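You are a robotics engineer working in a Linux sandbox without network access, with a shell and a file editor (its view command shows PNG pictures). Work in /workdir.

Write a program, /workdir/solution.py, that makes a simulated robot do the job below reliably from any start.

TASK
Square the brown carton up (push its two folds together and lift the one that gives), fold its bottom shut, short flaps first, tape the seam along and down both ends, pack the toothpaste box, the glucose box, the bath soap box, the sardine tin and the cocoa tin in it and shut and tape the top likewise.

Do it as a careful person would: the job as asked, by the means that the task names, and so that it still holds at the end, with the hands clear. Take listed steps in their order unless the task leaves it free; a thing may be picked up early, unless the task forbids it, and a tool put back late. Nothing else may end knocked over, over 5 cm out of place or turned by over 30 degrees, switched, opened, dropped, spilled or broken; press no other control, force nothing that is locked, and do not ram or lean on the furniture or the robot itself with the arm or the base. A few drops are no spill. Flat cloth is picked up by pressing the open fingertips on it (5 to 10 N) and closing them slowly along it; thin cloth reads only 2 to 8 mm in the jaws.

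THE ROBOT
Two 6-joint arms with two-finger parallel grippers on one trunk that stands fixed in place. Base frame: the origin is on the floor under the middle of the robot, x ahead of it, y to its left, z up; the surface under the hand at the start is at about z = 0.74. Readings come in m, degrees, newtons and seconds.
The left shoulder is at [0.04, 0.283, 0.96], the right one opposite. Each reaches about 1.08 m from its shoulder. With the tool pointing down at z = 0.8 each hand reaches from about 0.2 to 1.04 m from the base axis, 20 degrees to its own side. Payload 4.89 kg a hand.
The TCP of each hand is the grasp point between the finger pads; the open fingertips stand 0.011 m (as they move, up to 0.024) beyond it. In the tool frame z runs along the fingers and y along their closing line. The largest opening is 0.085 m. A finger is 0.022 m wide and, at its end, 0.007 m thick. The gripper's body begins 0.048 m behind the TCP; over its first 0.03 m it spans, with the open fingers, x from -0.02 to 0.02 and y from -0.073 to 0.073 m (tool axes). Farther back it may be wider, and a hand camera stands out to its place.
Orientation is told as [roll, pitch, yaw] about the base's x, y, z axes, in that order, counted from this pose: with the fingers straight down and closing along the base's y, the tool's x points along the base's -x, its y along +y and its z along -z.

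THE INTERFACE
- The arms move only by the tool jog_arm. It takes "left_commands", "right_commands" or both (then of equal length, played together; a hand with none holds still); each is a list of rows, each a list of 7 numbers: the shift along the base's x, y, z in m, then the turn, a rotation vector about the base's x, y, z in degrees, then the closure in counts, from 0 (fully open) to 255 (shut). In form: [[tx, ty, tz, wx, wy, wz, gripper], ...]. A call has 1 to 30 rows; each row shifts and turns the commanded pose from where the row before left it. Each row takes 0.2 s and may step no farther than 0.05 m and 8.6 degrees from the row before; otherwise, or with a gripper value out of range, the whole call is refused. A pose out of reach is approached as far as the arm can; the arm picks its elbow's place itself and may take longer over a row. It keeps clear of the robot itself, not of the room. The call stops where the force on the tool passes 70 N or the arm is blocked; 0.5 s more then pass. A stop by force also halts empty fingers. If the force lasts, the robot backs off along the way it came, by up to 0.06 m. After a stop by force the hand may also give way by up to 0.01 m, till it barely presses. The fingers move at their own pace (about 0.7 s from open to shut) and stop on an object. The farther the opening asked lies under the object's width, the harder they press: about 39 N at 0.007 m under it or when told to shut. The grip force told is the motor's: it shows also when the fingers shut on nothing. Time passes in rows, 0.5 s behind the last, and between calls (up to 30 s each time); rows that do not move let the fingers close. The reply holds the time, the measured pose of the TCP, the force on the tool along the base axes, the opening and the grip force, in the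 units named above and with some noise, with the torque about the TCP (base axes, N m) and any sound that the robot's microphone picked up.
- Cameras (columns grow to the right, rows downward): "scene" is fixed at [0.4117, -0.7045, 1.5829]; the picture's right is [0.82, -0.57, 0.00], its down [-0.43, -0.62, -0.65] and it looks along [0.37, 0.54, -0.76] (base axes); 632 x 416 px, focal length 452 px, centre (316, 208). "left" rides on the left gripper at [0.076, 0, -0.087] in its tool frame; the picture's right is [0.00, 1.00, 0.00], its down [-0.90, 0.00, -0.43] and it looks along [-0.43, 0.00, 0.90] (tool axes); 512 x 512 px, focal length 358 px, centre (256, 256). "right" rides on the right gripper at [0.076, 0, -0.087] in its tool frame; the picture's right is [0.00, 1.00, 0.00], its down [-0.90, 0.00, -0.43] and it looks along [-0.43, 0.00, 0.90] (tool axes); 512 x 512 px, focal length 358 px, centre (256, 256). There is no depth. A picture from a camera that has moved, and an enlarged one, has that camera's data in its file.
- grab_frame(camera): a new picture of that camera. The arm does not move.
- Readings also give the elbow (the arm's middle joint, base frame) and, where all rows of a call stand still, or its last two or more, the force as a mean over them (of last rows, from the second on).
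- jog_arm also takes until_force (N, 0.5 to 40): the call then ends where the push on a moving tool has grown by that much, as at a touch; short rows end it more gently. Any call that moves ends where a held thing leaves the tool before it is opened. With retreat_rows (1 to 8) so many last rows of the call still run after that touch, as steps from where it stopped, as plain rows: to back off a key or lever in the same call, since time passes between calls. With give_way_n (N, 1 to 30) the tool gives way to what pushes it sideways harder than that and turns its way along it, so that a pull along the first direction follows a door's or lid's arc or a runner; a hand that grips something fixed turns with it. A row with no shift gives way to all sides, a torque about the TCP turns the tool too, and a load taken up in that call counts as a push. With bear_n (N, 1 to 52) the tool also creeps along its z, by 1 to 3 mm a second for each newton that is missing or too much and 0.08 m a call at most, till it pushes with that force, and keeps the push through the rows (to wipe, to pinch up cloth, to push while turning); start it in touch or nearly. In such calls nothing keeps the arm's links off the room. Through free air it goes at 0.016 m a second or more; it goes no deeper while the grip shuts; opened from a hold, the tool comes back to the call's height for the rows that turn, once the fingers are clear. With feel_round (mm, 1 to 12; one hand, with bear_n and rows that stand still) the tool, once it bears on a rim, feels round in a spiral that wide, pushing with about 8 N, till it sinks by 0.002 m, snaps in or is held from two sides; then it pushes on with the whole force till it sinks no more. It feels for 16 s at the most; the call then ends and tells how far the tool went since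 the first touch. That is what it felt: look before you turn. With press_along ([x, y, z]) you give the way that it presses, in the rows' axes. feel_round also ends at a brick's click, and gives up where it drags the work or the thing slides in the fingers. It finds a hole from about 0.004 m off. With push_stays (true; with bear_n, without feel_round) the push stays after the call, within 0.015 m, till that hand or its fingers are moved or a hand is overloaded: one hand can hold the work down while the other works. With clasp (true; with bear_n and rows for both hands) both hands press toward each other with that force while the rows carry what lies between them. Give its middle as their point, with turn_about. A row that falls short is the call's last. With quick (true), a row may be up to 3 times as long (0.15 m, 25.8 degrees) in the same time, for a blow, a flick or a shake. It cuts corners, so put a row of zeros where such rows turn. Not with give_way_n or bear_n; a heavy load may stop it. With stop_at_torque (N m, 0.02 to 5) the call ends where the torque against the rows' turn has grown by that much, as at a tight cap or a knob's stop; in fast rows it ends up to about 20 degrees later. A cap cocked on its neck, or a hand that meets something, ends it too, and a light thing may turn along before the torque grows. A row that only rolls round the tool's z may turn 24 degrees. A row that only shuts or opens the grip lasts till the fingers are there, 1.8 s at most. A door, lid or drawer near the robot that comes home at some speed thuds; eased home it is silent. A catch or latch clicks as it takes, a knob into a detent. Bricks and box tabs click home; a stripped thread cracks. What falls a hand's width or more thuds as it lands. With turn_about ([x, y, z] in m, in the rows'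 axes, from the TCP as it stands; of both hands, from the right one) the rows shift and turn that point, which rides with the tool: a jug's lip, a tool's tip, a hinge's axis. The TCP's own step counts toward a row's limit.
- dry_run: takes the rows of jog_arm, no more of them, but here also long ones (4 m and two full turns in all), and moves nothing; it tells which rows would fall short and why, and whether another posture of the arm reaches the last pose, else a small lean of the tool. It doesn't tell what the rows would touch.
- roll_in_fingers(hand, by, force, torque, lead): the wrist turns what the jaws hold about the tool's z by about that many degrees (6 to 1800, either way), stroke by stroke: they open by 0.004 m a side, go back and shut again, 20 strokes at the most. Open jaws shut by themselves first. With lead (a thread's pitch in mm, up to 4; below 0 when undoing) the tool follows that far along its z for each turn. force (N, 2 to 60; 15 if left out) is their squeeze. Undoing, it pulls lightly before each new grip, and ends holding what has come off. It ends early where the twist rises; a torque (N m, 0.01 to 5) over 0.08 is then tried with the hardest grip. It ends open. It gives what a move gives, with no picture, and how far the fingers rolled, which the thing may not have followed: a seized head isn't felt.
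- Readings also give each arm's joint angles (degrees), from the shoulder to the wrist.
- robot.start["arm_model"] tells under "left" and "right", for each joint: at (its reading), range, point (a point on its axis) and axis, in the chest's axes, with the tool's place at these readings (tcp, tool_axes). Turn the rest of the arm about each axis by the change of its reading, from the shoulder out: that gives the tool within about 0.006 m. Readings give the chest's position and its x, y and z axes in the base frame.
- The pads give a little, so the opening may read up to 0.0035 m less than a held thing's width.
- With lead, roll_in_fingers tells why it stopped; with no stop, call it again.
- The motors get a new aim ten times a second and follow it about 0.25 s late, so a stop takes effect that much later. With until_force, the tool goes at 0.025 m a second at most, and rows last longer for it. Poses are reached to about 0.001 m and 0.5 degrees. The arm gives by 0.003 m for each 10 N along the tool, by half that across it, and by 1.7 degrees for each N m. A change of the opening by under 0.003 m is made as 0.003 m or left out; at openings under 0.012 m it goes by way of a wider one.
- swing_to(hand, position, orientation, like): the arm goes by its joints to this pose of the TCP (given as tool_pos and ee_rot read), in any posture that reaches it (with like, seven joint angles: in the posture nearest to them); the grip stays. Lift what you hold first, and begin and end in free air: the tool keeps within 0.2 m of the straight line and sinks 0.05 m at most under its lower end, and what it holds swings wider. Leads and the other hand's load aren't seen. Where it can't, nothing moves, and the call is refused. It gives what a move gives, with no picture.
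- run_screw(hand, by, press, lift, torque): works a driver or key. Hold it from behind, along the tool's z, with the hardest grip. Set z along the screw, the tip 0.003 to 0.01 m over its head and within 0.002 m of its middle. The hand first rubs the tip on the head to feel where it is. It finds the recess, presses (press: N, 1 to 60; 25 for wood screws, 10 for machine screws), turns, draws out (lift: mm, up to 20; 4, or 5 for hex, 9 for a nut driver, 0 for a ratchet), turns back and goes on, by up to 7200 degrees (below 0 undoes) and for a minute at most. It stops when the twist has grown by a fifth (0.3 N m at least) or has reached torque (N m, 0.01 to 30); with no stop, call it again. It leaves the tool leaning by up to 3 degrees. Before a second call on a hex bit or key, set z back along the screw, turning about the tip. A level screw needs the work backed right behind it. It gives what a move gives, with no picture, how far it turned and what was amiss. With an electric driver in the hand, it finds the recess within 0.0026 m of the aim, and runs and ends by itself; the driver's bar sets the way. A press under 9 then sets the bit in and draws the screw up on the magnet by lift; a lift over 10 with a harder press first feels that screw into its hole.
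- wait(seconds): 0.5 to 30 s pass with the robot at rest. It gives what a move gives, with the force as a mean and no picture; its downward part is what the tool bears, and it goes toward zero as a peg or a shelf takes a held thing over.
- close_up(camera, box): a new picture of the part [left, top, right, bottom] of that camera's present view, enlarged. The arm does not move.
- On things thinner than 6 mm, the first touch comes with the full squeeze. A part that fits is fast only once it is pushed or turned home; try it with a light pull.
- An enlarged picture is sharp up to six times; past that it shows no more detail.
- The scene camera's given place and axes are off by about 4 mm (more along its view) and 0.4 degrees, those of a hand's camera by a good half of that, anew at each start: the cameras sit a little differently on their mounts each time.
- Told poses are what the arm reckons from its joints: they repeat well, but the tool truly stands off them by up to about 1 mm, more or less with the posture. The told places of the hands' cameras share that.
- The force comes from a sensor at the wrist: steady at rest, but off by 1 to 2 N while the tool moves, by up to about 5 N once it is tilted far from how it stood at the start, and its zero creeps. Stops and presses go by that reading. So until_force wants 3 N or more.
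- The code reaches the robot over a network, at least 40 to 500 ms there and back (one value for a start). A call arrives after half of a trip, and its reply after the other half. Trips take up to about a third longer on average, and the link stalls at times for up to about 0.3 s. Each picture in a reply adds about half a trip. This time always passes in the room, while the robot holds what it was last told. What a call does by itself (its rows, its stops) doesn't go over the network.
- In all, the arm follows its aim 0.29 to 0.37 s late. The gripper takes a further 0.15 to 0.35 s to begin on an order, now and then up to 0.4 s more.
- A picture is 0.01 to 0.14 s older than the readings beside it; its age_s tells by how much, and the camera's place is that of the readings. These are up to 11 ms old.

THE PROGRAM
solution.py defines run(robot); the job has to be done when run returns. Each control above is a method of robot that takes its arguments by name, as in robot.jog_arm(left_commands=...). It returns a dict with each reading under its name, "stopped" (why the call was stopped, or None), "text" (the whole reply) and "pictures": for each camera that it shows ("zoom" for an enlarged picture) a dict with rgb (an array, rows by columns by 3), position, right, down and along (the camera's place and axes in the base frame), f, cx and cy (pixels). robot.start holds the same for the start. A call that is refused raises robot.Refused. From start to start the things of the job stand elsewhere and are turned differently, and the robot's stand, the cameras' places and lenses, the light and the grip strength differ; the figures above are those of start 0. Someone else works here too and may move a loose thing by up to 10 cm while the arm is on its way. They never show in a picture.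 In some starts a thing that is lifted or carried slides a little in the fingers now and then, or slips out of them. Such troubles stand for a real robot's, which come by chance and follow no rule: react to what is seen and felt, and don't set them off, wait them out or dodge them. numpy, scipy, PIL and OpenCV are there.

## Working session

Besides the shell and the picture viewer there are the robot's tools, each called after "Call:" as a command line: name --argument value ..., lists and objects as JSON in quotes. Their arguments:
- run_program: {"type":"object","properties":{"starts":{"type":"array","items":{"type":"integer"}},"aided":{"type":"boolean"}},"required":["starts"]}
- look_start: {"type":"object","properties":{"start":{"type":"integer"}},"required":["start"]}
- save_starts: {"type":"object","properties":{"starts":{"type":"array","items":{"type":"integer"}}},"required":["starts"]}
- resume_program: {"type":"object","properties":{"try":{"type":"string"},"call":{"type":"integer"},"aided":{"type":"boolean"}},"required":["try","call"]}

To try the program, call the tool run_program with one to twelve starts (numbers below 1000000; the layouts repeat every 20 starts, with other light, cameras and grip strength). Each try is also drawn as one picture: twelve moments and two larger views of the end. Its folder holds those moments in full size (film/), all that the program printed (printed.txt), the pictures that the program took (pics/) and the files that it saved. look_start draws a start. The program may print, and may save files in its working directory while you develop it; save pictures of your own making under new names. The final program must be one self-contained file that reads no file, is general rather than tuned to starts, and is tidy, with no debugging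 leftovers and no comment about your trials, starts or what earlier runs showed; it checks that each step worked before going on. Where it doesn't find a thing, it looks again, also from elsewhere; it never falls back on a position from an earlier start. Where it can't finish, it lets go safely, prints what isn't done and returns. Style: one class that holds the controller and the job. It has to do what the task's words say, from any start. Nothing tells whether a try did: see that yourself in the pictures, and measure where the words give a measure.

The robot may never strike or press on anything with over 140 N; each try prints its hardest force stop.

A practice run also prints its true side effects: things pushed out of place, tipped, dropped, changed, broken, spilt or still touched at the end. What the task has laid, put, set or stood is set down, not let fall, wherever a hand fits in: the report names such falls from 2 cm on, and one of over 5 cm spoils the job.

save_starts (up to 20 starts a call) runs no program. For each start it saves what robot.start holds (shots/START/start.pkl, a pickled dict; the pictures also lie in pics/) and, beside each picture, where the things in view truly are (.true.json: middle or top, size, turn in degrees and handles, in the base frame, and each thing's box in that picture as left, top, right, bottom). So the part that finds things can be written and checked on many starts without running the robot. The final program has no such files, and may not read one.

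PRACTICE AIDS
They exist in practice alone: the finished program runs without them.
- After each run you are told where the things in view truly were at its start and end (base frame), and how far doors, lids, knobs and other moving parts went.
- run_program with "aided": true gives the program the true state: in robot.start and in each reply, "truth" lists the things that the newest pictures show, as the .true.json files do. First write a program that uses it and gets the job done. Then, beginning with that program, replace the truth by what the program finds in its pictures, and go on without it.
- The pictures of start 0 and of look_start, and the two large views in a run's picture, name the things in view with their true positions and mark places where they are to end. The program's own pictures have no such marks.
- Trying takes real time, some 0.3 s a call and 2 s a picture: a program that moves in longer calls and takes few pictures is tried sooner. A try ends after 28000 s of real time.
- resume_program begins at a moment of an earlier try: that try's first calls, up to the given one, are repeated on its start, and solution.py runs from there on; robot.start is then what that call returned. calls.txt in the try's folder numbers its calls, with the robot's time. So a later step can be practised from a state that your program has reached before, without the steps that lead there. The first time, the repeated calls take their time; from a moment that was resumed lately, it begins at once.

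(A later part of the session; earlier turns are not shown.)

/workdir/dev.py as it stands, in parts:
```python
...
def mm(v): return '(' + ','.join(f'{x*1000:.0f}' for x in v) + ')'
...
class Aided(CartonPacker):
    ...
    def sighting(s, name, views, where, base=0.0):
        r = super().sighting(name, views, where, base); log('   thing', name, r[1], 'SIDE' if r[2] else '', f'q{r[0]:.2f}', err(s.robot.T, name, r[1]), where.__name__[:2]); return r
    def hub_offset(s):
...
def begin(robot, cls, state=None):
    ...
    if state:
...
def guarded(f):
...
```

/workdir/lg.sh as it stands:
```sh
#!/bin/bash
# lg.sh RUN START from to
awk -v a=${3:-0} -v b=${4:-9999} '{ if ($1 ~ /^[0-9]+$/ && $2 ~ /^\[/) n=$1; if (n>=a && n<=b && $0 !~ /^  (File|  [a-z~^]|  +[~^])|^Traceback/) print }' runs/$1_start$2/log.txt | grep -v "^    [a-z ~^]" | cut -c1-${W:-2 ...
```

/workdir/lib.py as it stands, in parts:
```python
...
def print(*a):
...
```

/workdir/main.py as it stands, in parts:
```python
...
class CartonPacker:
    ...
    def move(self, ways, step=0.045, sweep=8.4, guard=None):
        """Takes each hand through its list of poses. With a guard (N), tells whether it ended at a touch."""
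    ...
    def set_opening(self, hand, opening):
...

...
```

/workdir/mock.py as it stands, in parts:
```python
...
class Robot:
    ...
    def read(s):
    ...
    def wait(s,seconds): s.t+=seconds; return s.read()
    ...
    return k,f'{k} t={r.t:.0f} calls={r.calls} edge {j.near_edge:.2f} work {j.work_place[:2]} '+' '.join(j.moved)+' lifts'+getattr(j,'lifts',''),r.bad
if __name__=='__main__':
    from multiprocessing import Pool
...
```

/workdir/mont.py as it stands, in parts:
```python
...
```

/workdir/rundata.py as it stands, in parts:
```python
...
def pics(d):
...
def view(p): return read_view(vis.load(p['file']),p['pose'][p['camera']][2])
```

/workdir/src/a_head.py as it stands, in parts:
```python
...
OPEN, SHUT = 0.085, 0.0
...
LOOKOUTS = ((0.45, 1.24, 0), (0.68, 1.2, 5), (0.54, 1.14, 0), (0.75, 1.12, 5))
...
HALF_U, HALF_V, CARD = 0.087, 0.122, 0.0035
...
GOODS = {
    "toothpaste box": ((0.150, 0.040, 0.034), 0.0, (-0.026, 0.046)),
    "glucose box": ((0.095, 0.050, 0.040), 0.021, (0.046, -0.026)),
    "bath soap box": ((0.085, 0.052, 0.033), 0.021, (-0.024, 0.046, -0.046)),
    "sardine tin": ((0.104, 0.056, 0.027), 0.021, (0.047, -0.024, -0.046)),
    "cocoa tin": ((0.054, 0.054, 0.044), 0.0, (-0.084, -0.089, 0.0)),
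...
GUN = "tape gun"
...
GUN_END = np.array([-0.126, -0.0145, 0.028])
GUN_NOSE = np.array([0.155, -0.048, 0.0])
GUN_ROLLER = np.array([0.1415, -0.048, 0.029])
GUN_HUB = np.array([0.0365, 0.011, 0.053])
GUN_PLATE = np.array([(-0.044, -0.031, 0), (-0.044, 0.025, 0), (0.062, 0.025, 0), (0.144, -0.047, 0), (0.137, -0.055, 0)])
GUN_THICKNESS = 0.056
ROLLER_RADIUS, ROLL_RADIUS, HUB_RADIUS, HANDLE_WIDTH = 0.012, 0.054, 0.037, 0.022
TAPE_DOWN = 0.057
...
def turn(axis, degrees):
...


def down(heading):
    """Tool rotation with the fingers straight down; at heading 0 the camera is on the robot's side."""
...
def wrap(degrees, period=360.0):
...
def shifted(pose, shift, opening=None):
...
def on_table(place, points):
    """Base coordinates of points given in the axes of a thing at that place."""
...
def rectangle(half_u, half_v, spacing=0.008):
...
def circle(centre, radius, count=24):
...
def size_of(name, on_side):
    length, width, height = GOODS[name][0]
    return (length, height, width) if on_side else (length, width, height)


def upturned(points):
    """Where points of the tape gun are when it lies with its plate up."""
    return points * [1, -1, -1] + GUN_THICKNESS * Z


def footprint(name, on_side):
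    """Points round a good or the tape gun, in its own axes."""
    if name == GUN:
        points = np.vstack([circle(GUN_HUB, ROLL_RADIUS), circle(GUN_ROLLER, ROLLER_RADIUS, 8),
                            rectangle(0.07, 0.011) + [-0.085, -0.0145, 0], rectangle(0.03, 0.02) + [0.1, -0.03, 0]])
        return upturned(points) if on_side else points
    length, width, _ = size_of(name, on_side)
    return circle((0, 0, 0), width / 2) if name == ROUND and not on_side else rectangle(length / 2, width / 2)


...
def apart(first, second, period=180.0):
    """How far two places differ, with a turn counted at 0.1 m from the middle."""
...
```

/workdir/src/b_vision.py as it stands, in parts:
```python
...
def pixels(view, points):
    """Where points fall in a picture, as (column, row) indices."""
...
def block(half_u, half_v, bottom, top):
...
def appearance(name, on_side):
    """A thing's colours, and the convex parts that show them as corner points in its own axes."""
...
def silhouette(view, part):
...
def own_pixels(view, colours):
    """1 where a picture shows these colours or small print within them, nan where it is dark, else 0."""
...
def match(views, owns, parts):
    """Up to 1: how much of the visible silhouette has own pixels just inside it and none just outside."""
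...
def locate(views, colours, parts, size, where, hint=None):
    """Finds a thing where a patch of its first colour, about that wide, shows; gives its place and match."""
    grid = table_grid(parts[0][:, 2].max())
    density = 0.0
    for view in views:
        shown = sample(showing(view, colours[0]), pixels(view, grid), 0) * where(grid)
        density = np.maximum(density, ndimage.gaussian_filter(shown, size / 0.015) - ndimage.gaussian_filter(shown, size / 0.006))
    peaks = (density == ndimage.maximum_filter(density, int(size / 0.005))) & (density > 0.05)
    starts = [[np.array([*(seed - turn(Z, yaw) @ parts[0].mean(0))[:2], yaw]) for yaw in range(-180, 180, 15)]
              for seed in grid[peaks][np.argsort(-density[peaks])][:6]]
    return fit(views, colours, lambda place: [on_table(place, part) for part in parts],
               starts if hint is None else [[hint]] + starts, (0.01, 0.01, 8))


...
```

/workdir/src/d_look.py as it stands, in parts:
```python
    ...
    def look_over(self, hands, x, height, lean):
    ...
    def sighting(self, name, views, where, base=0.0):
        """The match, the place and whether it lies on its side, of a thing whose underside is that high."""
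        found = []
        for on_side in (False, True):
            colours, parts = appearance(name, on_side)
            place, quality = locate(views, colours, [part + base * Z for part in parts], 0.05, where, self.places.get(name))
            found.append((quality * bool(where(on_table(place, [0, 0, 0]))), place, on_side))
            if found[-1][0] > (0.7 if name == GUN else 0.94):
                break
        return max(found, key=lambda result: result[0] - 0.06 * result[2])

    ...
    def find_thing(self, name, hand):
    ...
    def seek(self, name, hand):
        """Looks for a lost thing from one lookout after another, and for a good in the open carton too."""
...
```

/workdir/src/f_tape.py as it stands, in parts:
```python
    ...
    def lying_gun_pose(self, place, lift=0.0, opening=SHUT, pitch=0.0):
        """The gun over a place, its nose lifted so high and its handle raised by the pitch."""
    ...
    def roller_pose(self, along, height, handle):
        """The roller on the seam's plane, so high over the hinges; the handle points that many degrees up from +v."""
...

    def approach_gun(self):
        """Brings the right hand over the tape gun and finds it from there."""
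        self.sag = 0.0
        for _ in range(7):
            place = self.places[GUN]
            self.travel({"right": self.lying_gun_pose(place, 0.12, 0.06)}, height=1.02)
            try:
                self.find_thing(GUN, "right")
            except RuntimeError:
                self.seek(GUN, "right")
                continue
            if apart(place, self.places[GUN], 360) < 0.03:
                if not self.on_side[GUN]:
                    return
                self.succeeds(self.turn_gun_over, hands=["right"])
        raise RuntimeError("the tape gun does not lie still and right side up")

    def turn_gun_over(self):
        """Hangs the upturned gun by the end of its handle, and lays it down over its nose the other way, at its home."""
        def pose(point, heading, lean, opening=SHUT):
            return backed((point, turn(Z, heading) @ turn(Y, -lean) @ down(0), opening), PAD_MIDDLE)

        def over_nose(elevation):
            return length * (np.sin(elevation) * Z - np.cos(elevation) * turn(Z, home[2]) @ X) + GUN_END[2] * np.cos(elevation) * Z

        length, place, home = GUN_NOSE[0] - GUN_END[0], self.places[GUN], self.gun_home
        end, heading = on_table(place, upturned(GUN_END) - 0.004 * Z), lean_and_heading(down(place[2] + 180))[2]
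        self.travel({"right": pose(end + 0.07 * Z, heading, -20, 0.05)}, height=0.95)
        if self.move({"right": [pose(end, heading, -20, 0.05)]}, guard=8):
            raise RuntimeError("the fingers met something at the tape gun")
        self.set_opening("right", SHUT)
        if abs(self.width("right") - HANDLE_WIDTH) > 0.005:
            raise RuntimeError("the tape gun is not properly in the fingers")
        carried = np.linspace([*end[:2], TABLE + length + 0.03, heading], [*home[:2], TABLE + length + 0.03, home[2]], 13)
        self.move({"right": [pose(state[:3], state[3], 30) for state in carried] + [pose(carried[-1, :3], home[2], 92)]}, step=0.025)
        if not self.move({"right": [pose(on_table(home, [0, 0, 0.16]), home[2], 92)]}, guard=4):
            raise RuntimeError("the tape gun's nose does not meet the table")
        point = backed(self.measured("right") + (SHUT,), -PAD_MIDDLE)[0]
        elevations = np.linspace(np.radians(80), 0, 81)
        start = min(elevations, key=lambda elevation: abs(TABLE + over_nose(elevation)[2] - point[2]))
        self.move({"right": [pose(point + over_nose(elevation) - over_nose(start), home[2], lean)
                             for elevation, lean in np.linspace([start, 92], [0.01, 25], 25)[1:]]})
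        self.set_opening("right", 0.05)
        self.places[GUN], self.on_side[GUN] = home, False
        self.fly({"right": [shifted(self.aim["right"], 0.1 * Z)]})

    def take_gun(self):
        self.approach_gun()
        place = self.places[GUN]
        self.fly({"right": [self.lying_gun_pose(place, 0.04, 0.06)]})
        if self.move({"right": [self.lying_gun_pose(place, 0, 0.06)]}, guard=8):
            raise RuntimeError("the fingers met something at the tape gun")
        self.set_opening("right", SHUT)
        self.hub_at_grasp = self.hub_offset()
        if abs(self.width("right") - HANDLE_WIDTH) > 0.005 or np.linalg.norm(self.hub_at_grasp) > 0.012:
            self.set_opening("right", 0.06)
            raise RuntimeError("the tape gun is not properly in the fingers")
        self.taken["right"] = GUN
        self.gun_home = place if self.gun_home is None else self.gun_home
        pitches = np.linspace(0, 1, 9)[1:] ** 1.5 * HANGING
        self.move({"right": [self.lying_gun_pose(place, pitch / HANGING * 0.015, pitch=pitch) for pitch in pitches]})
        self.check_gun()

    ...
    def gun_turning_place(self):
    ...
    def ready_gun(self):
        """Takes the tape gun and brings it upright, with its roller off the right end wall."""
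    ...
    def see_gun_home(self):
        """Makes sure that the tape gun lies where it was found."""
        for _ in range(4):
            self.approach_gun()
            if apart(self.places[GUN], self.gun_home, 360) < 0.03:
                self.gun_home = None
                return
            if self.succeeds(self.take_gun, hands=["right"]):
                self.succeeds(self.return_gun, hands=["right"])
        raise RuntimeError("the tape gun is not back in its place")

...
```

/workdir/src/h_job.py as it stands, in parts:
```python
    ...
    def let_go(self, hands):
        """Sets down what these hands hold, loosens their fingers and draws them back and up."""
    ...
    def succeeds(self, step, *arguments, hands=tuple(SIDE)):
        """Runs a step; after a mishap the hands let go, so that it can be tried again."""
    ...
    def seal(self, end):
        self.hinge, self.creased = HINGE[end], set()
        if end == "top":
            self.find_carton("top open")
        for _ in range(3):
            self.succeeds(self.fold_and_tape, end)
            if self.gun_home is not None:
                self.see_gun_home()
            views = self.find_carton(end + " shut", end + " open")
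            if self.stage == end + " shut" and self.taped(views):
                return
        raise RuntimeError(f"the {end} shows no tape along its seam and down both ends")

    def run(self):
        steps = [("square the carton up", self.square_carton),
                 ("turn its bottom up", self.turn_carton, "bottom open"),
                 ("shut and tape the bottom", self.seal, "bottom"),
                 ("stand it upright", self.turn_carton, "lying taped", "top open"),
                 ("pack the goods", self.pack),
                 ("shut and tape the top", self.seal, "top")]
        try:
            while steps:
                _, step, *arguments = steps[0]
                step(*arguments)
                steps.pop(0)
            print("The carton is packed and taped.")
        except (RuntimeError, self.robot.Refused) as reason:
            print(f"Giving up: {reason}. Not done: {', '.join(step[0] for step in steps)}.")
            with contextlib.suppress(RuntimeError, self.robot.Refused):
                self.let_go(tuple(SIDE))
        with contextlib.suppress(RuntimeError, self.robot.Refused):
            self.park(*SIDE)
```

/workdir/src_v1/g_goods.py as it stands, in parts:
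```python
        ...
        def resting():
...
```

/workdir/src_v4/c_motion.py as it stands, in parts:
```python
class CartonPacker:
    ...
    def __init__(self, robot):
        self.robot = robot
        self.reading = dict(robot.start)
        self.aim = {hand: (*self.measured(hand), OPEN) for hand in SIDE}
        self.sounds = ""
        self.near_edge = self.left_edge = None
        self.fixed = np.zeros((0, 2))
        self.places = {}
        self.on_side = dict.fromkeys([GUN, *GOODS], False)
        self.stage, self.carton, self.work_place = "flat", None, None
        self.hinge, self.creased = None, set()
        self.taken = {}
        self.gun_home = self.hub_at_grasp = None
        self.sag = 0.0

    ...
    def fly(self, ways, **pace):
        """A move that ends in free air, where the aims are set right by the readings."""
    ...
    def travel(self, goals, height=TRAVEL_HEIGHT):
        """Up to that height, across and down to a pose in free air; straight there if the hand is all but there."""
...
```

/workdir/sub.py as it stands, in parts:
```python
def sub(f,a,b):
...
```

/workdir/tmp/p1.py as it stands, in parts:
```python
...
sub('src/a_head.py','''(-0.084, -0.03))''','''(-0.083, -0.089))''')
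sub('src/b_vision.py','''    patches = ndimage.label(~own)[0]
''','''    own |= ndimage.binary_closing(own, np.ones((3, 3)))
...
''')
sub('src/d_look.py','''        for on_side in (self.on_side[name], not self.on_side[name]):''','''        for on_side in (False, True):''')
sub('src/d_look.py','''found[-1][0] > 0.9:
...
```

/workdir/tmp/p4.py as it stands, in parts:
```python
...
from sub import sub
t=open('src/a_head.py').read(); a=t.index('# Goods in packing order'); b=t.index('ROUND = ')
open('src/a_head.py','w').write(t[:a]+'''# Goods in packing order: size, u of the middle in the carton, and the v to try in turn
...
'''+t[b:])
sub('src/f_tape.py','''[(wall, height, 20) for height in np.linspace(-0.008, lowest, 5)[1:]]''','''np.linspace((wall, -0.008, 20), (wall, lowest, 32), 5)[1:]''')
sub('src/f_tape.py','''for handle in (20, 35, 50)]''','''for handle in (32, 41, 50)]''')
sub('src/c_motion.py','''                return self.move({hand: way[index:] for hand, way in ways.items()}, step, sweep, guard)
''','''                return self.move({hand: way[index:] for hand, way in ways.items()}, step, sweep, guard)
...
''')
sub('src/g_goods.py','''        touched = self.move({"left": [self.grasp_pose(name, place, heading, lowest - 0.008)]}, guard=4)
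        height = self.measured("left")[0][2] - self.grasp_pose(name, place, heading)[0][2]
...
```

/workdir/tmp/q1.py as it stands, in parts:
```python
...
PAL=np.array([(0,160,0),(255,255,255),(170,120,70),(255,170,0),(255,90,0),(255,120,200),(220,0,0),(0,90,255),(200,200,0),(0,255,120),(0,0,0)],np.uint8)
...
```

View /workdir/tmp/m.png

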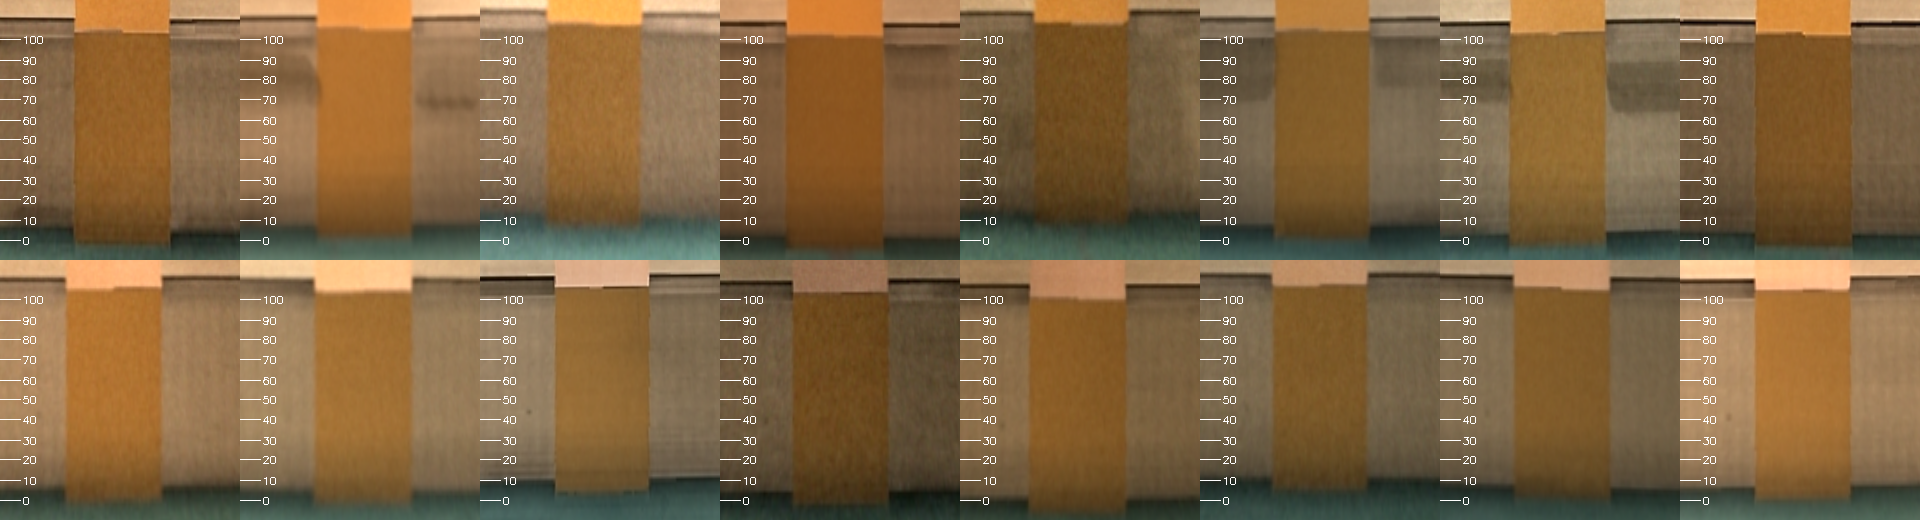

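```bash
cd /workdir && for s in 62 65 63; do echo "== $s"; grep -E -B1 "tape_seam:(1007|1008|1010)" runs/031_start$s/log.txt | grep -v "^--" | sed -E 's/L\([^)]*\) F\([^)]*\) w0//; s/ [bflr][bt]f=[0-9]+//g' | cut -c1-140; done; grep -E "^   hub" runs/031_start62/log.txt; sed -n 998,1011p main.py
```

```text
== 62
140 [261] tape_seam:1003  R(447,25,991) F(-0.6,9.3,-1.3) w22 M0.93 g27  C(480,-257,876)y22t90
141 [263] tape_seam:1007  R(464,-16,1027) F(0.3,6.3,-2.2) w22 M0.66 g27  C(480,-257,876)y22t90
142 [265] tape_seam:1008  R(459,-3,1043) F(1.5,3.2,-2.9) w22 M0.56 g27  C(480,-257,876)y22t90
143 [267] tape_seam:1010  R(459,-4,1071) F(2.1,2.7,-3.1) w22 M0.49 g27 ## heard: snap C(480,-257,876)y22t90
330 [662] tape_seam:1003  R(455,30,910) F(-1.0,8.4,-1.2) w22 M0.90 g27  C(643,-194,792)y20t90
331 [664] tape_seam:1007  R(471,-11,946) F(0.6,3.5,-3.1) w22 M0.54 g27  C(643,-194,792)y20t90
332 [665] tape_seam:1008  R(466,2,962) F(0.5,2.7,-3.2) w22 M0.46 g27  C(643,-194,792)y20t90
333 [667] tape_seam:1010  R(467,2,991) F(0.6,2.6,-2.9) w22 M0.48 g26 ## heard: snap C(643,-194,792)y20t90
== 65
116 [214] tape_seam:1003  R(479,50,992) F(-1.3,3.2,-4.4) w22 M0.66 g26  C(510,-229,876)y21t90
117 [217] tape_seam:1007  R(494,10,1028) F(-0.1,-0.3,-5.6) w22 M0.42 g25  C(510,-229,876)y21t90
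118 [218] tape_seam:1008  R(489,22,1043) F(0.0,-1.9,-5.3) w22 M0.29 g25  C(510,-229,876)y21t90
119 [220] tape_seam:1010  R(490,21,1072) F(-0.1,-1.9,-5.0) w22 M0.24 g26 ## heard: snap C(510,-229,876)y21t90
296 [602] press:491  R(486,47,909) F(-2.0,4.7,-3.7) w22 M0.64 g26  C(674,-172,792)y21t90
297 [604] tape_seam:1007  R(502,6,946) F(-0.7,0.8,-6.5) w22 M0.54 g26 ## heard: rip, snap C(674,-172,792)y21t90
298 [606] tape_seam:1008  R(497,20,961) F(-0.4,-1.5,-5.6) w22 M0.28 g26  C(674,-172,792)y21t90
== 63
153 [269] tape_seam:1003  R(461,39,992) F(-4.5,5.8,-0.8) w22 M0.77 g33  C(490,-241,876)y21t90
154 [272] tape_seam:1007  R(477,-1,1028) F(-2.6,1.0,-3.0) w22 M0.34 g33 ## heard: snap C(490,-241,876)y21t90
155 [273] tape_seam:1008  R(472,12,1044) F(-2.2,0.0,-2.9) w22 M0.25 g33  C(490,-241,876)y21t90
338 [656] press:491  R(463,36,909) F(-5.2,5.8,-1.4) w22 M0.78 g33  C(652,-183,792)y20t90
339 [659] tape_seam:1007  R(478,-5,945) F(-3.5,3.2,-3.0) w22 M0.54 g33 ## heard: snap C(652,-183,792)y20t90
340 [660] tape_seam:1008  R(474,8,960) F(-2.8,0.5,-3.6) w22 M0.22 g33  C(652,-183,792)y20t90
   hub [ 2.   2.6 -5. ] sag 0.0
   hub [ 1.7  2.3 -5.3] sag 0.0
   hub [ 2.4  3.2 -1.5] sag 0.1
   hub [ 1.9  2.5 -5.7] sag 0.0
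   hub [ 3.7  2.9 -9.2] sag 0.0
   hub [ 3.2  3.  -2.1] sag 3.0

        self.move({"right": round_edge(1, 0.003, np.linspace(20, 65, 5))[::-1]}, step=0.02, sweep=6)
        rest = self.force("right")
        depth, lowest = -0.002, -TAPE_DOWN - 0.003
        for state in np.linspace((wall, -0.017, 20), (wall, lowest, 32), 5):
            self.move({"right": [shifted(self.roller_pose(*state), -depth * v)]}, step=0.012)
            depth += self.press({"right": -v}, 6.0, 0.025, {"right": rest})["right"]

        along, self.sounds = wall - depth + 0.003, ""
        self.move({"right": [self.roller_pose(along, lowest, handle) for handle in (32, 41, 50)]}, sweep=5)
        self.move({"right": [self.roller_pose(along + 0.05, lowest, 62)]}, step=0.008)
        if "snap" not in self.sounds:
            self.move({"right": [self.roller_pose(along + 0.09, lowest + 0.02, 75)]}, step=0.008)
        self.fly({"left": [shifted(self.aim["left"], 0.05 * Z + 0.03 * u), shifted(self.aim["left"], 0.14 * Z + 0.08 * u + 0.3 * v)]})
```

```bash
cd /workdir && python3 - <<'E'
from sub import sub
A,B,D,F,H='src/a_head.py','src/b_vision.py','src/d_look.py','src/f_tape.py','src/h_job.py'
sub(F,'''        self.move({"right": [self.roller_pose(along, lowest, handle) for handle in (32, 41, 50)]}, sweep=5)
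        self.move({"right": [self.roller_pose(along + 0.05, lowest, 62)]}, step=0.008)
''','''        for handles in ((32, 41, 50), (54,), (58,), (62,)):
            if "snap" not in self.sounds:
                self.move({"right": [self.roller_pose(along, lowest, handle) for handle in handles]}, sweep=5)
        self.move({"right": [self.roller_pose(along + 0.05, lowest, 62)]}, step=0.008)
''')
sub(F,'''        """Makes sure that the tape gun lies where it was found."""
        for _ in range(4):
            self.approach_gun()
            if apart(self.places[GUN], self.gun_home, 360) < 0.03:
                self.gun_home = None
                return
            if self.succeeds(self.take_gun, hands=["right"]):
''','''        """Makes sure that the tape gun, if it has been taken, lies where it was found."""
        for _ in range(5):
            if self.gun_home is None:
                return
            self.approach_gun()
            if apart(self.places[GUN], self.gun_home, 360) < 0.03:
                self.gun_home = None
            elif self.succeeds(self.take_gun, hands=["right"]):
''')
sub(H,'''            if self.gun_home is not None:
                self.see_gun_home()
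''','''            self.succeeds(self.see_gun_home, hands=["right"])
''')
sub(H,'''                 ("shut and tape the top", self.seal, "top")]''','''                 ("shut and tape the top", self.seal, "top"),
                 ("put the tape gun back", self.see_gun_home)]''')
E
grep -E "tape_seam:1011" runs/031_start63/log.txt | head -1 | cut -c1-80; python3 res.py 031_start63 156
cat > x_drop.py <<'E'
def run(robot):
    job = begin(robot, Aided, STATE)
    old = job.robot.state
    def state():
        t = job.robot.now.get('red tape gun'); return (f" G{mm(t['centre'])}y{t['yaw']}t{t['tilt']}" if t else '')
    job.robot.state = state
    def go():
        first = True
        for k in DROPS:
            if not first: job.ready_gun()
            over = job.roller_pose(-HALF_V - 0.04, 0.05, 100); turning = (job.gun_turning_place(), job.roller_pose(0, 0, 142)[1], SHUT)
            way = {'left': [], 'mid': [job.roller_pose(0, .05, 82)], 'over': [over], 'turn': [over, turning], 'ready': [over, turning, job.roller_pose(-HALF_V - 0.04, -TAPE_DOWN, 142)]}[k]
            if first and k != 'left': way = [shifted(job.aim['right'], .1 * Z)] + way
            if not first: way = {'ready': [], 'turn': [turning], 'over': [over], 'mid': [over, job.roller_pose(0, .05, 82)]}[k]
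            first = False
            if way: job.move({'right': way})
            job.set_opening('right', .05); job.robot.wait(seconds=2); job.let_go(['right'])
            job.look_over(['right'], *LOOKOUTS[0]); print('DROP', k, job.robot.now.get('red tape gun'))
            job.see_gun_home()
    guarded(go)
DROPS = ['turn', 'ready', 'over', 'mid']
E
./mk.sh x_drop.py
```

```text
156 [276] tape_seam:1011 L(579,204,1084) F(-0.3,-0.2,0.8) w0  bbf=90 C(491,-241,
runs/031_start63 156
['156 275.9 s jog_arm\n']
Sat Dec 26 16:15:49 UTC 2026
```

Call:
resume_program --try "runs/031_start63" --call 156 --aided true

```text
start 63: the program ran to its end; ended at 317 s after 18 calls; force stops 0; side effects: none; picture: runs/032_start63/film.png
truly, at the start (base frame, m): toothpaste box middle [0.7, 0.159, 0.757], turned -20.0 degrees; brown carton inside top [0.598, -0.217, 0.828], turned -86.0 degrees; glucose box middle [0.635, -0.016, 0.76], turned -37.0 degrees; bath soap box middle [0.513, -0.025, 0.756], turned 120.0 degrees; sardine tin middle [0.525, 0.12, 0.753], turned -135.0 degrees; cocoa tin middle [0.769, -0.033, 0.762], turned 43.0 degrees; brown carton back bottom flap middle [0.561, -0.39, 0.752], turned to 0.0 degrees (shut 90.0, open 0.0); brown carton right bottom flap middle [0.567, -0.425, 0.745], turned to -0.0 degrees (shut 90.0, open 0.0); brown carton back wall middle [0.655, -0.383, 0.752], turned to 178.0 degrees (shut 90.0, open 0.0); brown carton front bottom flap middle [0.549, -0.221, 0.742], turned to 0.0 degrees (shut 90.0, open 0.0); red tape gun middle [0.628, -0.581, 0.769], turned 23.0 degrees; brown carton left bottom flap middle [0.55, -0.186, 0.749], turned to 0.0 degrees (shut 90.0, open 0.0); brown carton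 back top flap middle [0.748, -0.377, 0.752], turned to 0.0 degrees (shut 90.0, open 0.0); brown carton left wall middle [0.64, -0.179, 0.749], turned to 2.0 degrees (shut 90.0, open 0.0); brown carton front top flap middle [0.736, -0.207, 0.742], turned to 0.0 degrees (shut 90.0, open 0.0); brown carton left top flap middle [0.729, -0.172, 0.749], turned to 0.0 degrees (shut 90.0, open 0.0)
truly, at the end (base frame, m): brown carton middle [0.491, -0.241, 0.876], turned -69.0 degrees; toothpaste box middle [0.7, 0.159, 0.757], turned -20.0 degrees; brown carton inside top [0.572, -0.21, 0.921], turned -69.0 degrees; glucose box middle [0.682, 0.059, 0.76], turned -37.0 degrees; bath soap box middle [0.422, 0.018, 0.756], turned 120.0 degrees; sardine tin middle [0.525, 0.12, 0.753], turned -135.0 degrees; cocoa tin middle [0.769, -0.033, 0.762], turned 43.0 degrees; brown carton right bottom flap middle [0.601, -0.283, 0.923], turned to 89.9 degrees (shut 90.0, open 0.0); brown carton right wall middle [0.616, -0.323, 0.876], turned to 89.7 degrees (shut 90.0, open 0.0); red tape gun middle [0.623, -0.522, 0.827], turned 109.0 degrees; brown carton back bottom flap middle [0.613, -0.194, 0.927], turned to 90.2 degrees (shut 90.0, open 0.0); brown carton front bottom flap middle [0.531, -0.225, 0.927], turned to 90.2 degrees (shut 90.0, open 0.0); brown carton back wall middle [0.653, -0.179, 0.876], turned to 90.3 degrees (shut 90.0, open 0.0); brown carton right top flap middle [0.616, -0.323, 0.787], turned to -0.0 degrees (shut 90.0, open 0.0); carton leaflet middle [0.954, -0.284, 0.873], turned -93.0 degrees; brown carton left top flap middle [0.528, -0.096, 0.787], turned to -0.0 degrees (shut 90.0, open 0.0)
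truly, parts that move: brown carton back bottom flap turns from 90 (shut) to 0 (open) degrees: 0 at the start, 0 to 90.3 on the way, 90.2 at the end; brown carton right bottom flap turns from 90 (shut) to 0 (open) degrees: -0 at the start, -0 to 93.4 on the way, 89.9 at the end; brown carton back wall turns from 90 (shut) to 0 (open) degrees: 178 at the start, 45 to 178 on the way, 90.3 at the end; brown carton front bottom flap turns from 90 (shut) to 0 (open) degrees: 0 at the start, 0 to 90.3 on the way, 90.2 at the end; brown carton left bottom flap turns from 90 (shut) to 0 (open) degrees: 0 at the start, 0 to 92.8 on the way, 89.9 at the end; brown carton back top flap turns from 90 (shut) to 0 (open) degrees: 0 at the start, -0.7 to 1.4 on the way, 1.4 at the end; brown carton left wall turns from 90 (shut) to 0 (open) degrees: 2 at the start, 2 to 135 on the way, 89.7 at the end; brown carton front top flap turns from 90 (shut) to 0 (open) degrees: 0 at the start, 0 to 1.6 on the way, 0.3 at the end
DROP turn None
e 851, in approach_gun
    self.seek(GUN, "right")
    ~~~~~~~~~^^^^^^^^^^^^^^
  File "solution.py", line 548, in seek
    self.note(name, best)
    ~~~~~~~~~^^^^^^^^^^^^
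  File "solution.py", line 528, in note
    raise RuntimeError(f"the {name} is not seen")
RuntimeError: the tape gun is not seen
```

```bash
cd /workdir && W=170 ./lg.sh 032 63; python3 mont.py tmp/m.png 3 512 $(ls runs/032_start63/pics/*right.png | tail -6)
```

```text
157 [281] go:1484 R(658,-601,979) F(-1.8,0.3,-1.3) w22 M0.61 g32   G(662,-575,939)y110.0t90
158 [283] go:1485 R(658,-601,979) F(-1.2,-0.3,0.6) w51   G(634,-528,835)y113.0t90
   MISHAP None
160 [287] let_go:1274 R(658,-601,979) F(-1.3,-0.2,1.2) w51   G(632,-525,833)y113.0t90
161 [288] let_go:1283 R(658,-601,978) F(-1.4,-0.1,0.9) w63   G(629,-521,828)y113.0t90
162 [290] let_go:1284 R(628,-625,1009) F(-2.3,1.4,2.0) w63   G(623,-522,827)y109.0t90
163 [294] look_over:512 R(450,-451,1240) F(0.0,0.0,1.1) w85  
165 [300] approach_gun:847 R(595,-611,900) F(-1.2,-0.2,1.3) w60   G(623,-522,827)y109.0t90
   thing tape gun [  0.7106  -0.5748 -49.9809]  q0.23 (88,-53,-159) on
167 [307] look_over:512 R(450,-451,1240) F(0.2,-0.5,0.3) w85  
   thing tape gun [  0.7039  -0.5804 117.7794]  q0.41 (81,-58,9) on
169 [310] look_over:512 R(680,-450,1200) F(0.0,-0.1,1.2) w85   G(623,-522,827)y109.0t90
   thing tape gun [ 0.6649 -0.6346 95.578 ] SIDE q0.32 (42,-113,-13) on
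171 [313] look_over:512 R(540,-450,1139) F(-0.3,0.5,1.1) w85   G(623,-522,827)y109.0t90
   thing tape gun [  0.6922  -0.585  111.8093]  q0.39 (69,-63,3) on
173 [316] look_over:512 R(750,-450,1121) F(0.5,0.0,1.0) w85   G(623,-522,827)y109.0t90
   thing tape gun [ 0.6336 -0.6575 84.9435] SIDE q0.47 (11,-136,-24) on
RuntimeError: the tape gun is not seen

During handling of the above exception, another exception occurred:

RuntimeError: the tape gun is not seen
```

View /workdir/tmp/m.png

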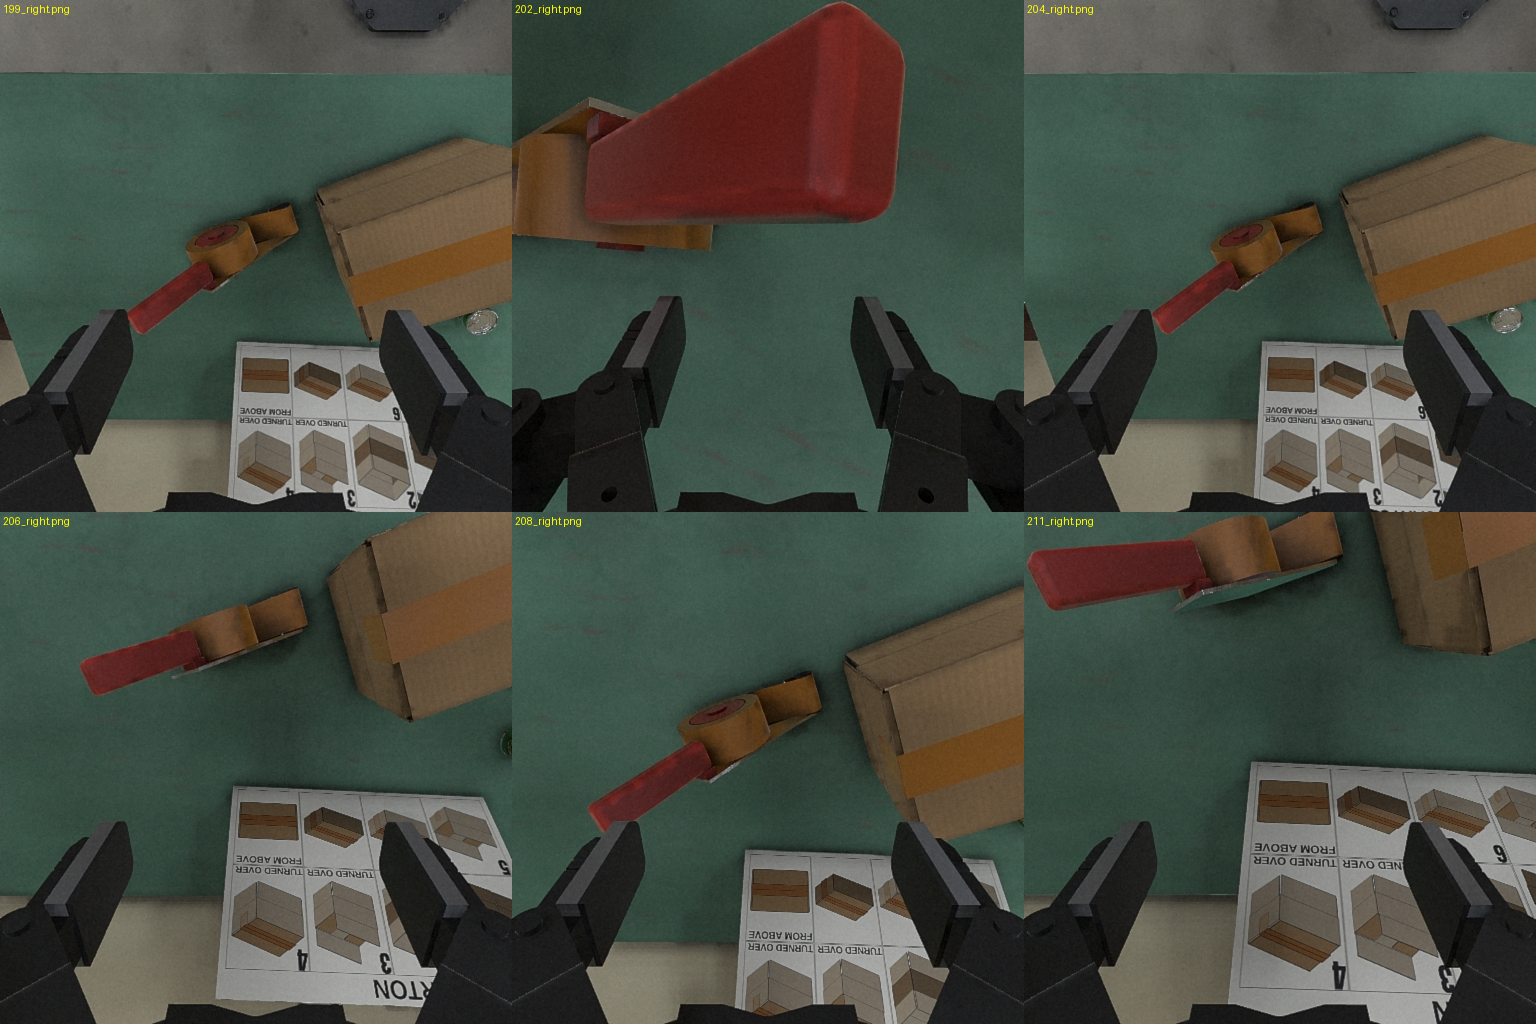

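```bash
cd /workdir && sed -i 's/on_side/posture/g' src/*.py dev.py mock.py && python3 - <<'E'
from sub import sub
A,B,C,D,F,G,H='src/a_head.py','src/b_vision.py','src/c_motion.py','src/d_look.py','src/f_tape.py','src/g_goods.py','src/h_job.py'
sub(A,'''GUN_THICKNESS = 0.056
''','''GUN_MIDDLE = np.array([0.0, 0.0, 0.028])
# How the gun can rest, as roll, pitch and height of its middle: on its plate, upturned, and three ways on edge
GUN_POSTURES = ((0, 0, 0.028), (180, -4, 0.027), (-90, 50, 0.088), (-90, -21, 0.051), (90, -7, 0.043))
''')
sub(A,'''def upturned(points):
    """Where points of the tape gun are when it lies with its plate up."""
    return points * [1, -1, -1] + GUN_THICKNESS * Z
''','''def resting(points, posture):
    """Where points of the tape gun are when it rests in that posture."""
    roll, pitch, height = GUN_POSTURES[posture]
    return (points - GUN_MIDDLE) @ (turn(Y, pitch) @ turn(X, roll)).T + height * Z
''')
sub(A,'''        points = np.vstack([circle(GUN_HUB, ROLL_RADIUS), circle(GUN_ROLLER, ROLLER_RADIUS, 8),
                            rectangle(0.07, 0.011) + [-0.085, -0.0145, 0], rectangle(0.03, 0.02) + [0.1, -0.03, 0]])
        return upturned(points) if posture else points
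''','''        return resting(np.vstack([circle(GUN_HUB, ROLL_RADIUS), circle(GUN_ROLLER, ROLLER_RADIUS, 8),
                                  rectangle(0.07, 0.011) + [-0.085, -0.0145, 0], rectangle(0.03, 0.02) + [0.1, -0.03, 0]]), posture)
''')
sub(A,'''def size_of(name, posture):
''','''def size_of(name, posture):
    """A good's length, width and height; in posture 1 it lies on its side."""
''')
t=open(B).read(); a=t.index('    if name == GUN and posture'); b=t.index('    length, width, height = GOODS[name][0]')
open(B,'w').write(t[:a]+'''    if name == GUN:
        handle, roll = block(0.066, 0.0105, 0.016, 0.043) + [-0.0865, -0.0145, 0], circle(GUN_HUB, ROLL_RADIUS)
        more, parts = (((), [circle(GUN_HUB, HUB_RADIUS), handle]),
                       (("white", "gold"), [np.minimum(handle, [-0.045, 1, 1]), GUN_PLATE]),
                       (("orange", "tape"), [handle, np.vstack([roll, roll - 0.048 * Z])]))[min(posture, 2)]
        return colours + more, [resting(part, posture) for part in parts]
'''+t[b:])
sub(D,'''"""The match, the place and whether it lies on its side, of a thing whose underside is that high."""''','''"""The match, the place and the posture of a thing whose underside is that high."""''')
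sub(D,'''for posture in (False, True):''','''for posture in range(len(GUN_POSTURES) if name == GUN else 2):''')
sub(D,'''result[0] - 0.06 * result[2])''','''result[0] - 0.06 * bool(result[2]))''')
sub(D,'''if found[-1][0] > (0.7 if name == GUN else 0.94):''','''if found[-1][0] > 0.94:''')
sub(C,'''dict.fromkeys([GUN, *GOODS], False)''','''dict.fromkeys([GUN, *GOODS], 0)''')
sub(G,'''(self.posture[name], not self.posture[name])''','''(self.posture[name], 1 - self.posture[name])''')
t=open(F).read(); a=t.index('    def approach_gun'); b=t.index('    def turn_gun_over')
open(F,'w').write(t[:a]+'''    def approach_gun(self):
        """Brings the right hand over the tape gun and finds it from there; a fallen gun is first laid on its plate."""
        self.sag = 0.0
        for _ in range(8):
            if GUN not in self.places:
                self.seek(GUN, "right")
            place, posture = self.places[GUN], self.posture[GUN]
            self.travel({"right": self.lying_gun_pose(place, 0.12 if posture < 2 else 0.24, 0.06)}, height=1.02)
            try:
                self.find_thing(GUN, "right")
            except RuntimeError:
                del self.places[GUN]
                continue
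            if apart(place, self.places[GUN], 360) < 0.03:
                if not self.posture[GUN]:
                    return
                self.succeeds(self.turn_gun_over if self.posture[GUN] == 1 else self.tip_gun, hands=["right"])
        raise RuntimeError("the tape gun does not lie still on its plate")

    def tip_gun(self):
        """Pushes the gun that stands on edge over onto its plate."""
        place = self.places.pop(GUN)
        hub, plate = on_table(place, resting(np.array([GUN_HUB, GUN_HUB * [1, 1, 0]]), self.posture[GUN]))
        before = hub + 0.7 * (hub - plate) + ROLL_RADIUS * Z, down(place[2] + 180), SHUT
        self.fly({"right": [shifted(before, 0.15 * Z)]})
        for pose in (before, shifted(before, 1.9 * (plate - hub))):
            if self.move({"right": [pose]}, guard=12):
                raise RuntimeError("the fingers met something at the tape gun")
        self.fly({"right": [shifted(self.aim["right"], 0.15 * Z)]})

'''+t[b:])
sub(F,'''length, place, home = GUN_NOSE[0] - GUN_END[0], self.places[GUN], self.gun_home''','''length, place, home = GUN_NOSE[0] - GUN_END[0], self.places.pop(GUN), self.gun_home''')
sub(F,'''upturned(GUN_END) - 0.004 * Z)''','''resting(GUN_END, 1) + 0.005 * Z)''')
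sub(F,'''        self.places[GUN], self.posture[GUN] = home, False
''','''        self.places[GUN], self.posture[GUN] = home, 0
''')
sub(F,'''        self.taken["right"] = GUN
''','''        self.taken["right"] = GUN
        del self.places[GUN]
''')
E
sed -i "s/'SIDE' if r\[2\] else ''/f'P{r[2]}' if r[2] else ''/" dev.py
./mk.sh; grep -n "places\[GUN\]\|outline(GUN)" src/*.py | cut -c1-140
cat > tmp/f2.py <<'E'
import sys,time; sys.path.insert(0,'.')
from rundata import *
import glob
def go(p,T,hint=None):
    v=view(p); o=[]
    for side in range(5):
        c,parts=appearance(GUN,side); pl,q=locate([v],c,parts,.05,lambda g:(g[...,0]>.36)&(g[...,1]<.3)&(g[...,0]<1.05),hint)
        t=p['truth'].get('red tape gun') or T; o.append(f"q{q:.2f} {((pl[:2]-t['centre'][:2])*1000).round().astype(int) if t else '?'} {wrap(pl[2]-t['yaw']) if t else 0:.0f}")
    print(p['file'][5:].replace('/pics',''),*o,sep=' | ')
if __name__=='__main__':
  for d,n in [a.split(':') for a in sys.argv[1:]]:
    P=[p for p in pics(glob.glob('runs/'+d)[0]) if p['camera']=='right' and p['fn'] in('look_over','find_thing')][-int(n):]; T=[p['truth']['red tape gun'] for p in P if 'red tape gun' in p['truth']][-1]
    for p in P: go(p,T)
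E
OMP_NUM_THREADS=1 python3 tmp/f2.py 032_start63:6 029_start59:5 031_start41:5
```

```text
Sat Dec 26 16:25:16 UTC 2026
src/f_tape.py:30:            place, posture = self.places[GUN], self.posture[GUN]
src/f_tape.py:35:                del self.places[GUN]
src/f_tape.py:37:            if apart(place, self.places[GUN], 360) < 0.03:
src/f_tape.py:80:        self.places[GUN], self.posture[GUN] = home, 0
src/f_tape.py:85:        place = self.places[GUN]
src/f_tape.py:95:        del self.places[GUN]
src/f_tape.py:134:        self.places[GUN] = home
src/f_tape.py:145:            if apart(self.places[GUN], self.gun_home, 360) < 0.03:
src/g_goods.py:192:        gun, nearest = self.outline(GUN), max(self.near_edge + 0.135, 0.56)
src/g_goods.py:210:        start, gun = self.carton, self.outline(GUN)
032_start63/199_right.png | q0.45 [ 132 -134] -175 | q0.41 [ 125 -140] -168 | q0.67 [0 7] -4 | q0.50 [ 33 -14] 25 | q0.42 [ 29 -11] 27
032_start63/202_right.png | q0.23 [ 88 -53] -159 | q0.15 [ 52 -31] -150 | q0.23 [ 85 -75] -119 | q0.28 [ 59 -32] -174 | q0.25 [ 54 -39] 40
032_start63/204_right.png | q0.41 [ 81 -58] 9 | q0.43 [ 126 -140] -168 | q0.70 [0 6] -3 | q0.48 [ 30 -10] 24 | q0.38 [-8 38] -177
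032_start63/206_right.png | q0.22 [ 26 -88] 158 | q0.33 [  42 -112] -14 | q0.51 [ 20 -71] 177 | q0.34 [ 15 -64] -179 | q0.30 [ 17 -63] -179
032_start63/208_right.png | q0.39 [ 69 -63] 3 | q0.37 [  94 -118] -166 | q0.46 [-9 20] -3 | q0.41 [ 28 -17] 17 | q0.33 [ 24 -14] 19
032_start63/211_right.png | q0.21 [ -2 -81] -31 | q0.47 [  11 -136] -25 | q0.34 [  8 -97] 156 | q0.22 [   1 -157] 166 | q0.26 [   3 -157] 166
029_start59/176_right.png | q0.28 [-16 -13] -70 | q0.76 [ 1 -2] -2 | q0.00 [-646  645] -146 | q0.30 [ 165 -135] 180 | q0.35 [ 170 -136] 180
029_start59/179_right.png | q0.21 [18  3] -24 | q0.76 [1 1] -2 | q0.43 [-36  71] -170 | q0.33 [ 79 -46] 161 | q0.33 [ 87 -50] 160
029_start59/181_right.png | q0.23 [12  6] -21 | q0.69 [-1  2] -2 | q0.21 [21 29] 150 | q0.19 [45 -9] -22 | q0.17 [ 57 -28] 157
029_start59/183_right.png | q0.27 [13  5] -21 | q0.75 [1 1] -2 | q0.32 [-27  72] -178 | q0.33 [ 193 -118] -167 | q0.39 [ 194 -127] -172
029_start59/185_right.png | q0.15 [  75 -112] -79 | q0.68 [1 1] -3 | q0.20 [ 79 -56] 131 | q0.15 [ 159 -162] 167 | q0.15 [ 156 -158] 167
031_start41/176_right.png | q0.99 [-2 -3] 1 | q0.32 [-19 -12] 11 | q0.18 [ 45 -19] 0 | q0.37 [-7 -9] 7 | q0.43 [-9 -7] 6
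031_start41/178_right.png | q0.99 [-2 -3] 1 | q0.30 [-20 -12] 11 | q0.13 [46 -3] 25 | q0.38 [-7 -9] 7 | q0.41 [-9 -6] 6
031_start41/191_right.png | q0.99 [-2 -3] 0 | q0.31 [-20 -12] 10 | q0.14 [45 -2] 24 | q0.37 [-7 -8] 7 | q0.42 [-9 -6] 6
031_start41/345_right.png | q1.00 [-1 -3] 1 | q0.31 [-19 -11] 10 | q0.15 [51  0] 26 | q0.36 [-6 -9] 6 | q0.42 [-8 -6] 5
031_start41/407_right.png | q0.74 [ 4 25] -43 | q0.33 [-21 -12] 11 | q0.15 [42 -3] 23 | q0.37 [-8 -9] 7 | q0.43 [-10  -6] 6
```

```bash
cd /workdir && sed -i 's/for yaw in range(-180, 180, 15)\]/for yaw in range(-180, 180, 6)]/' src/b_vision.py && ./mk.sh && cat > tmp/f4.py <<'E'
import sys; sys.path.insert(0,'.'); sys.path.insert(0,'tmp')
from q1 import *
import glob
d,n,post=sys.argv[1:4]
P=[p for p in pics(glob.glob('runs/'+d)[0]) if p['camera']=='right' and p['fn'] in('look_over','find_thing')][-int(n):]; T=[p['truth']['red tape gun'] for p in P if 'red tape gun' in p['truth']][-1]
ims=[]
for p in P:
    v=view(p); a=v['rgb'].copy(); b=PAL[v['colours']]; c,parts=appearance(GUN,int(post)); pl=np.array([*T['centre'][:2],T['yaw']])
    for im in(a,b):
        for part in parts: cv2.polylines(im,[silhouette(v,on_table(pl,part)).astype(np.int32)],True,(255,0,255),1)
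    m=np.clip(pixels(v,T['centre']).astype(int),160,352); ims.append(np.vstack([im[m[1]-160:m[1]+160,m[0]-160:m[0]+160] for im in(a,b)]))
    print(match([v],[own_pixels(v,c)],[on_table(pl,x) for x in parts]))
cv2.imwrite('tmp/m.png',np.hstack(ims)[...,::-1])
E
python3 tmp/f4.py 032_start63 4 2
```

```text
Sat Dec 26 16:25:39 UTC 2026
0.6265568829311697
0.5937292109031552
0.45260870104812345
0.5472642979785817
```

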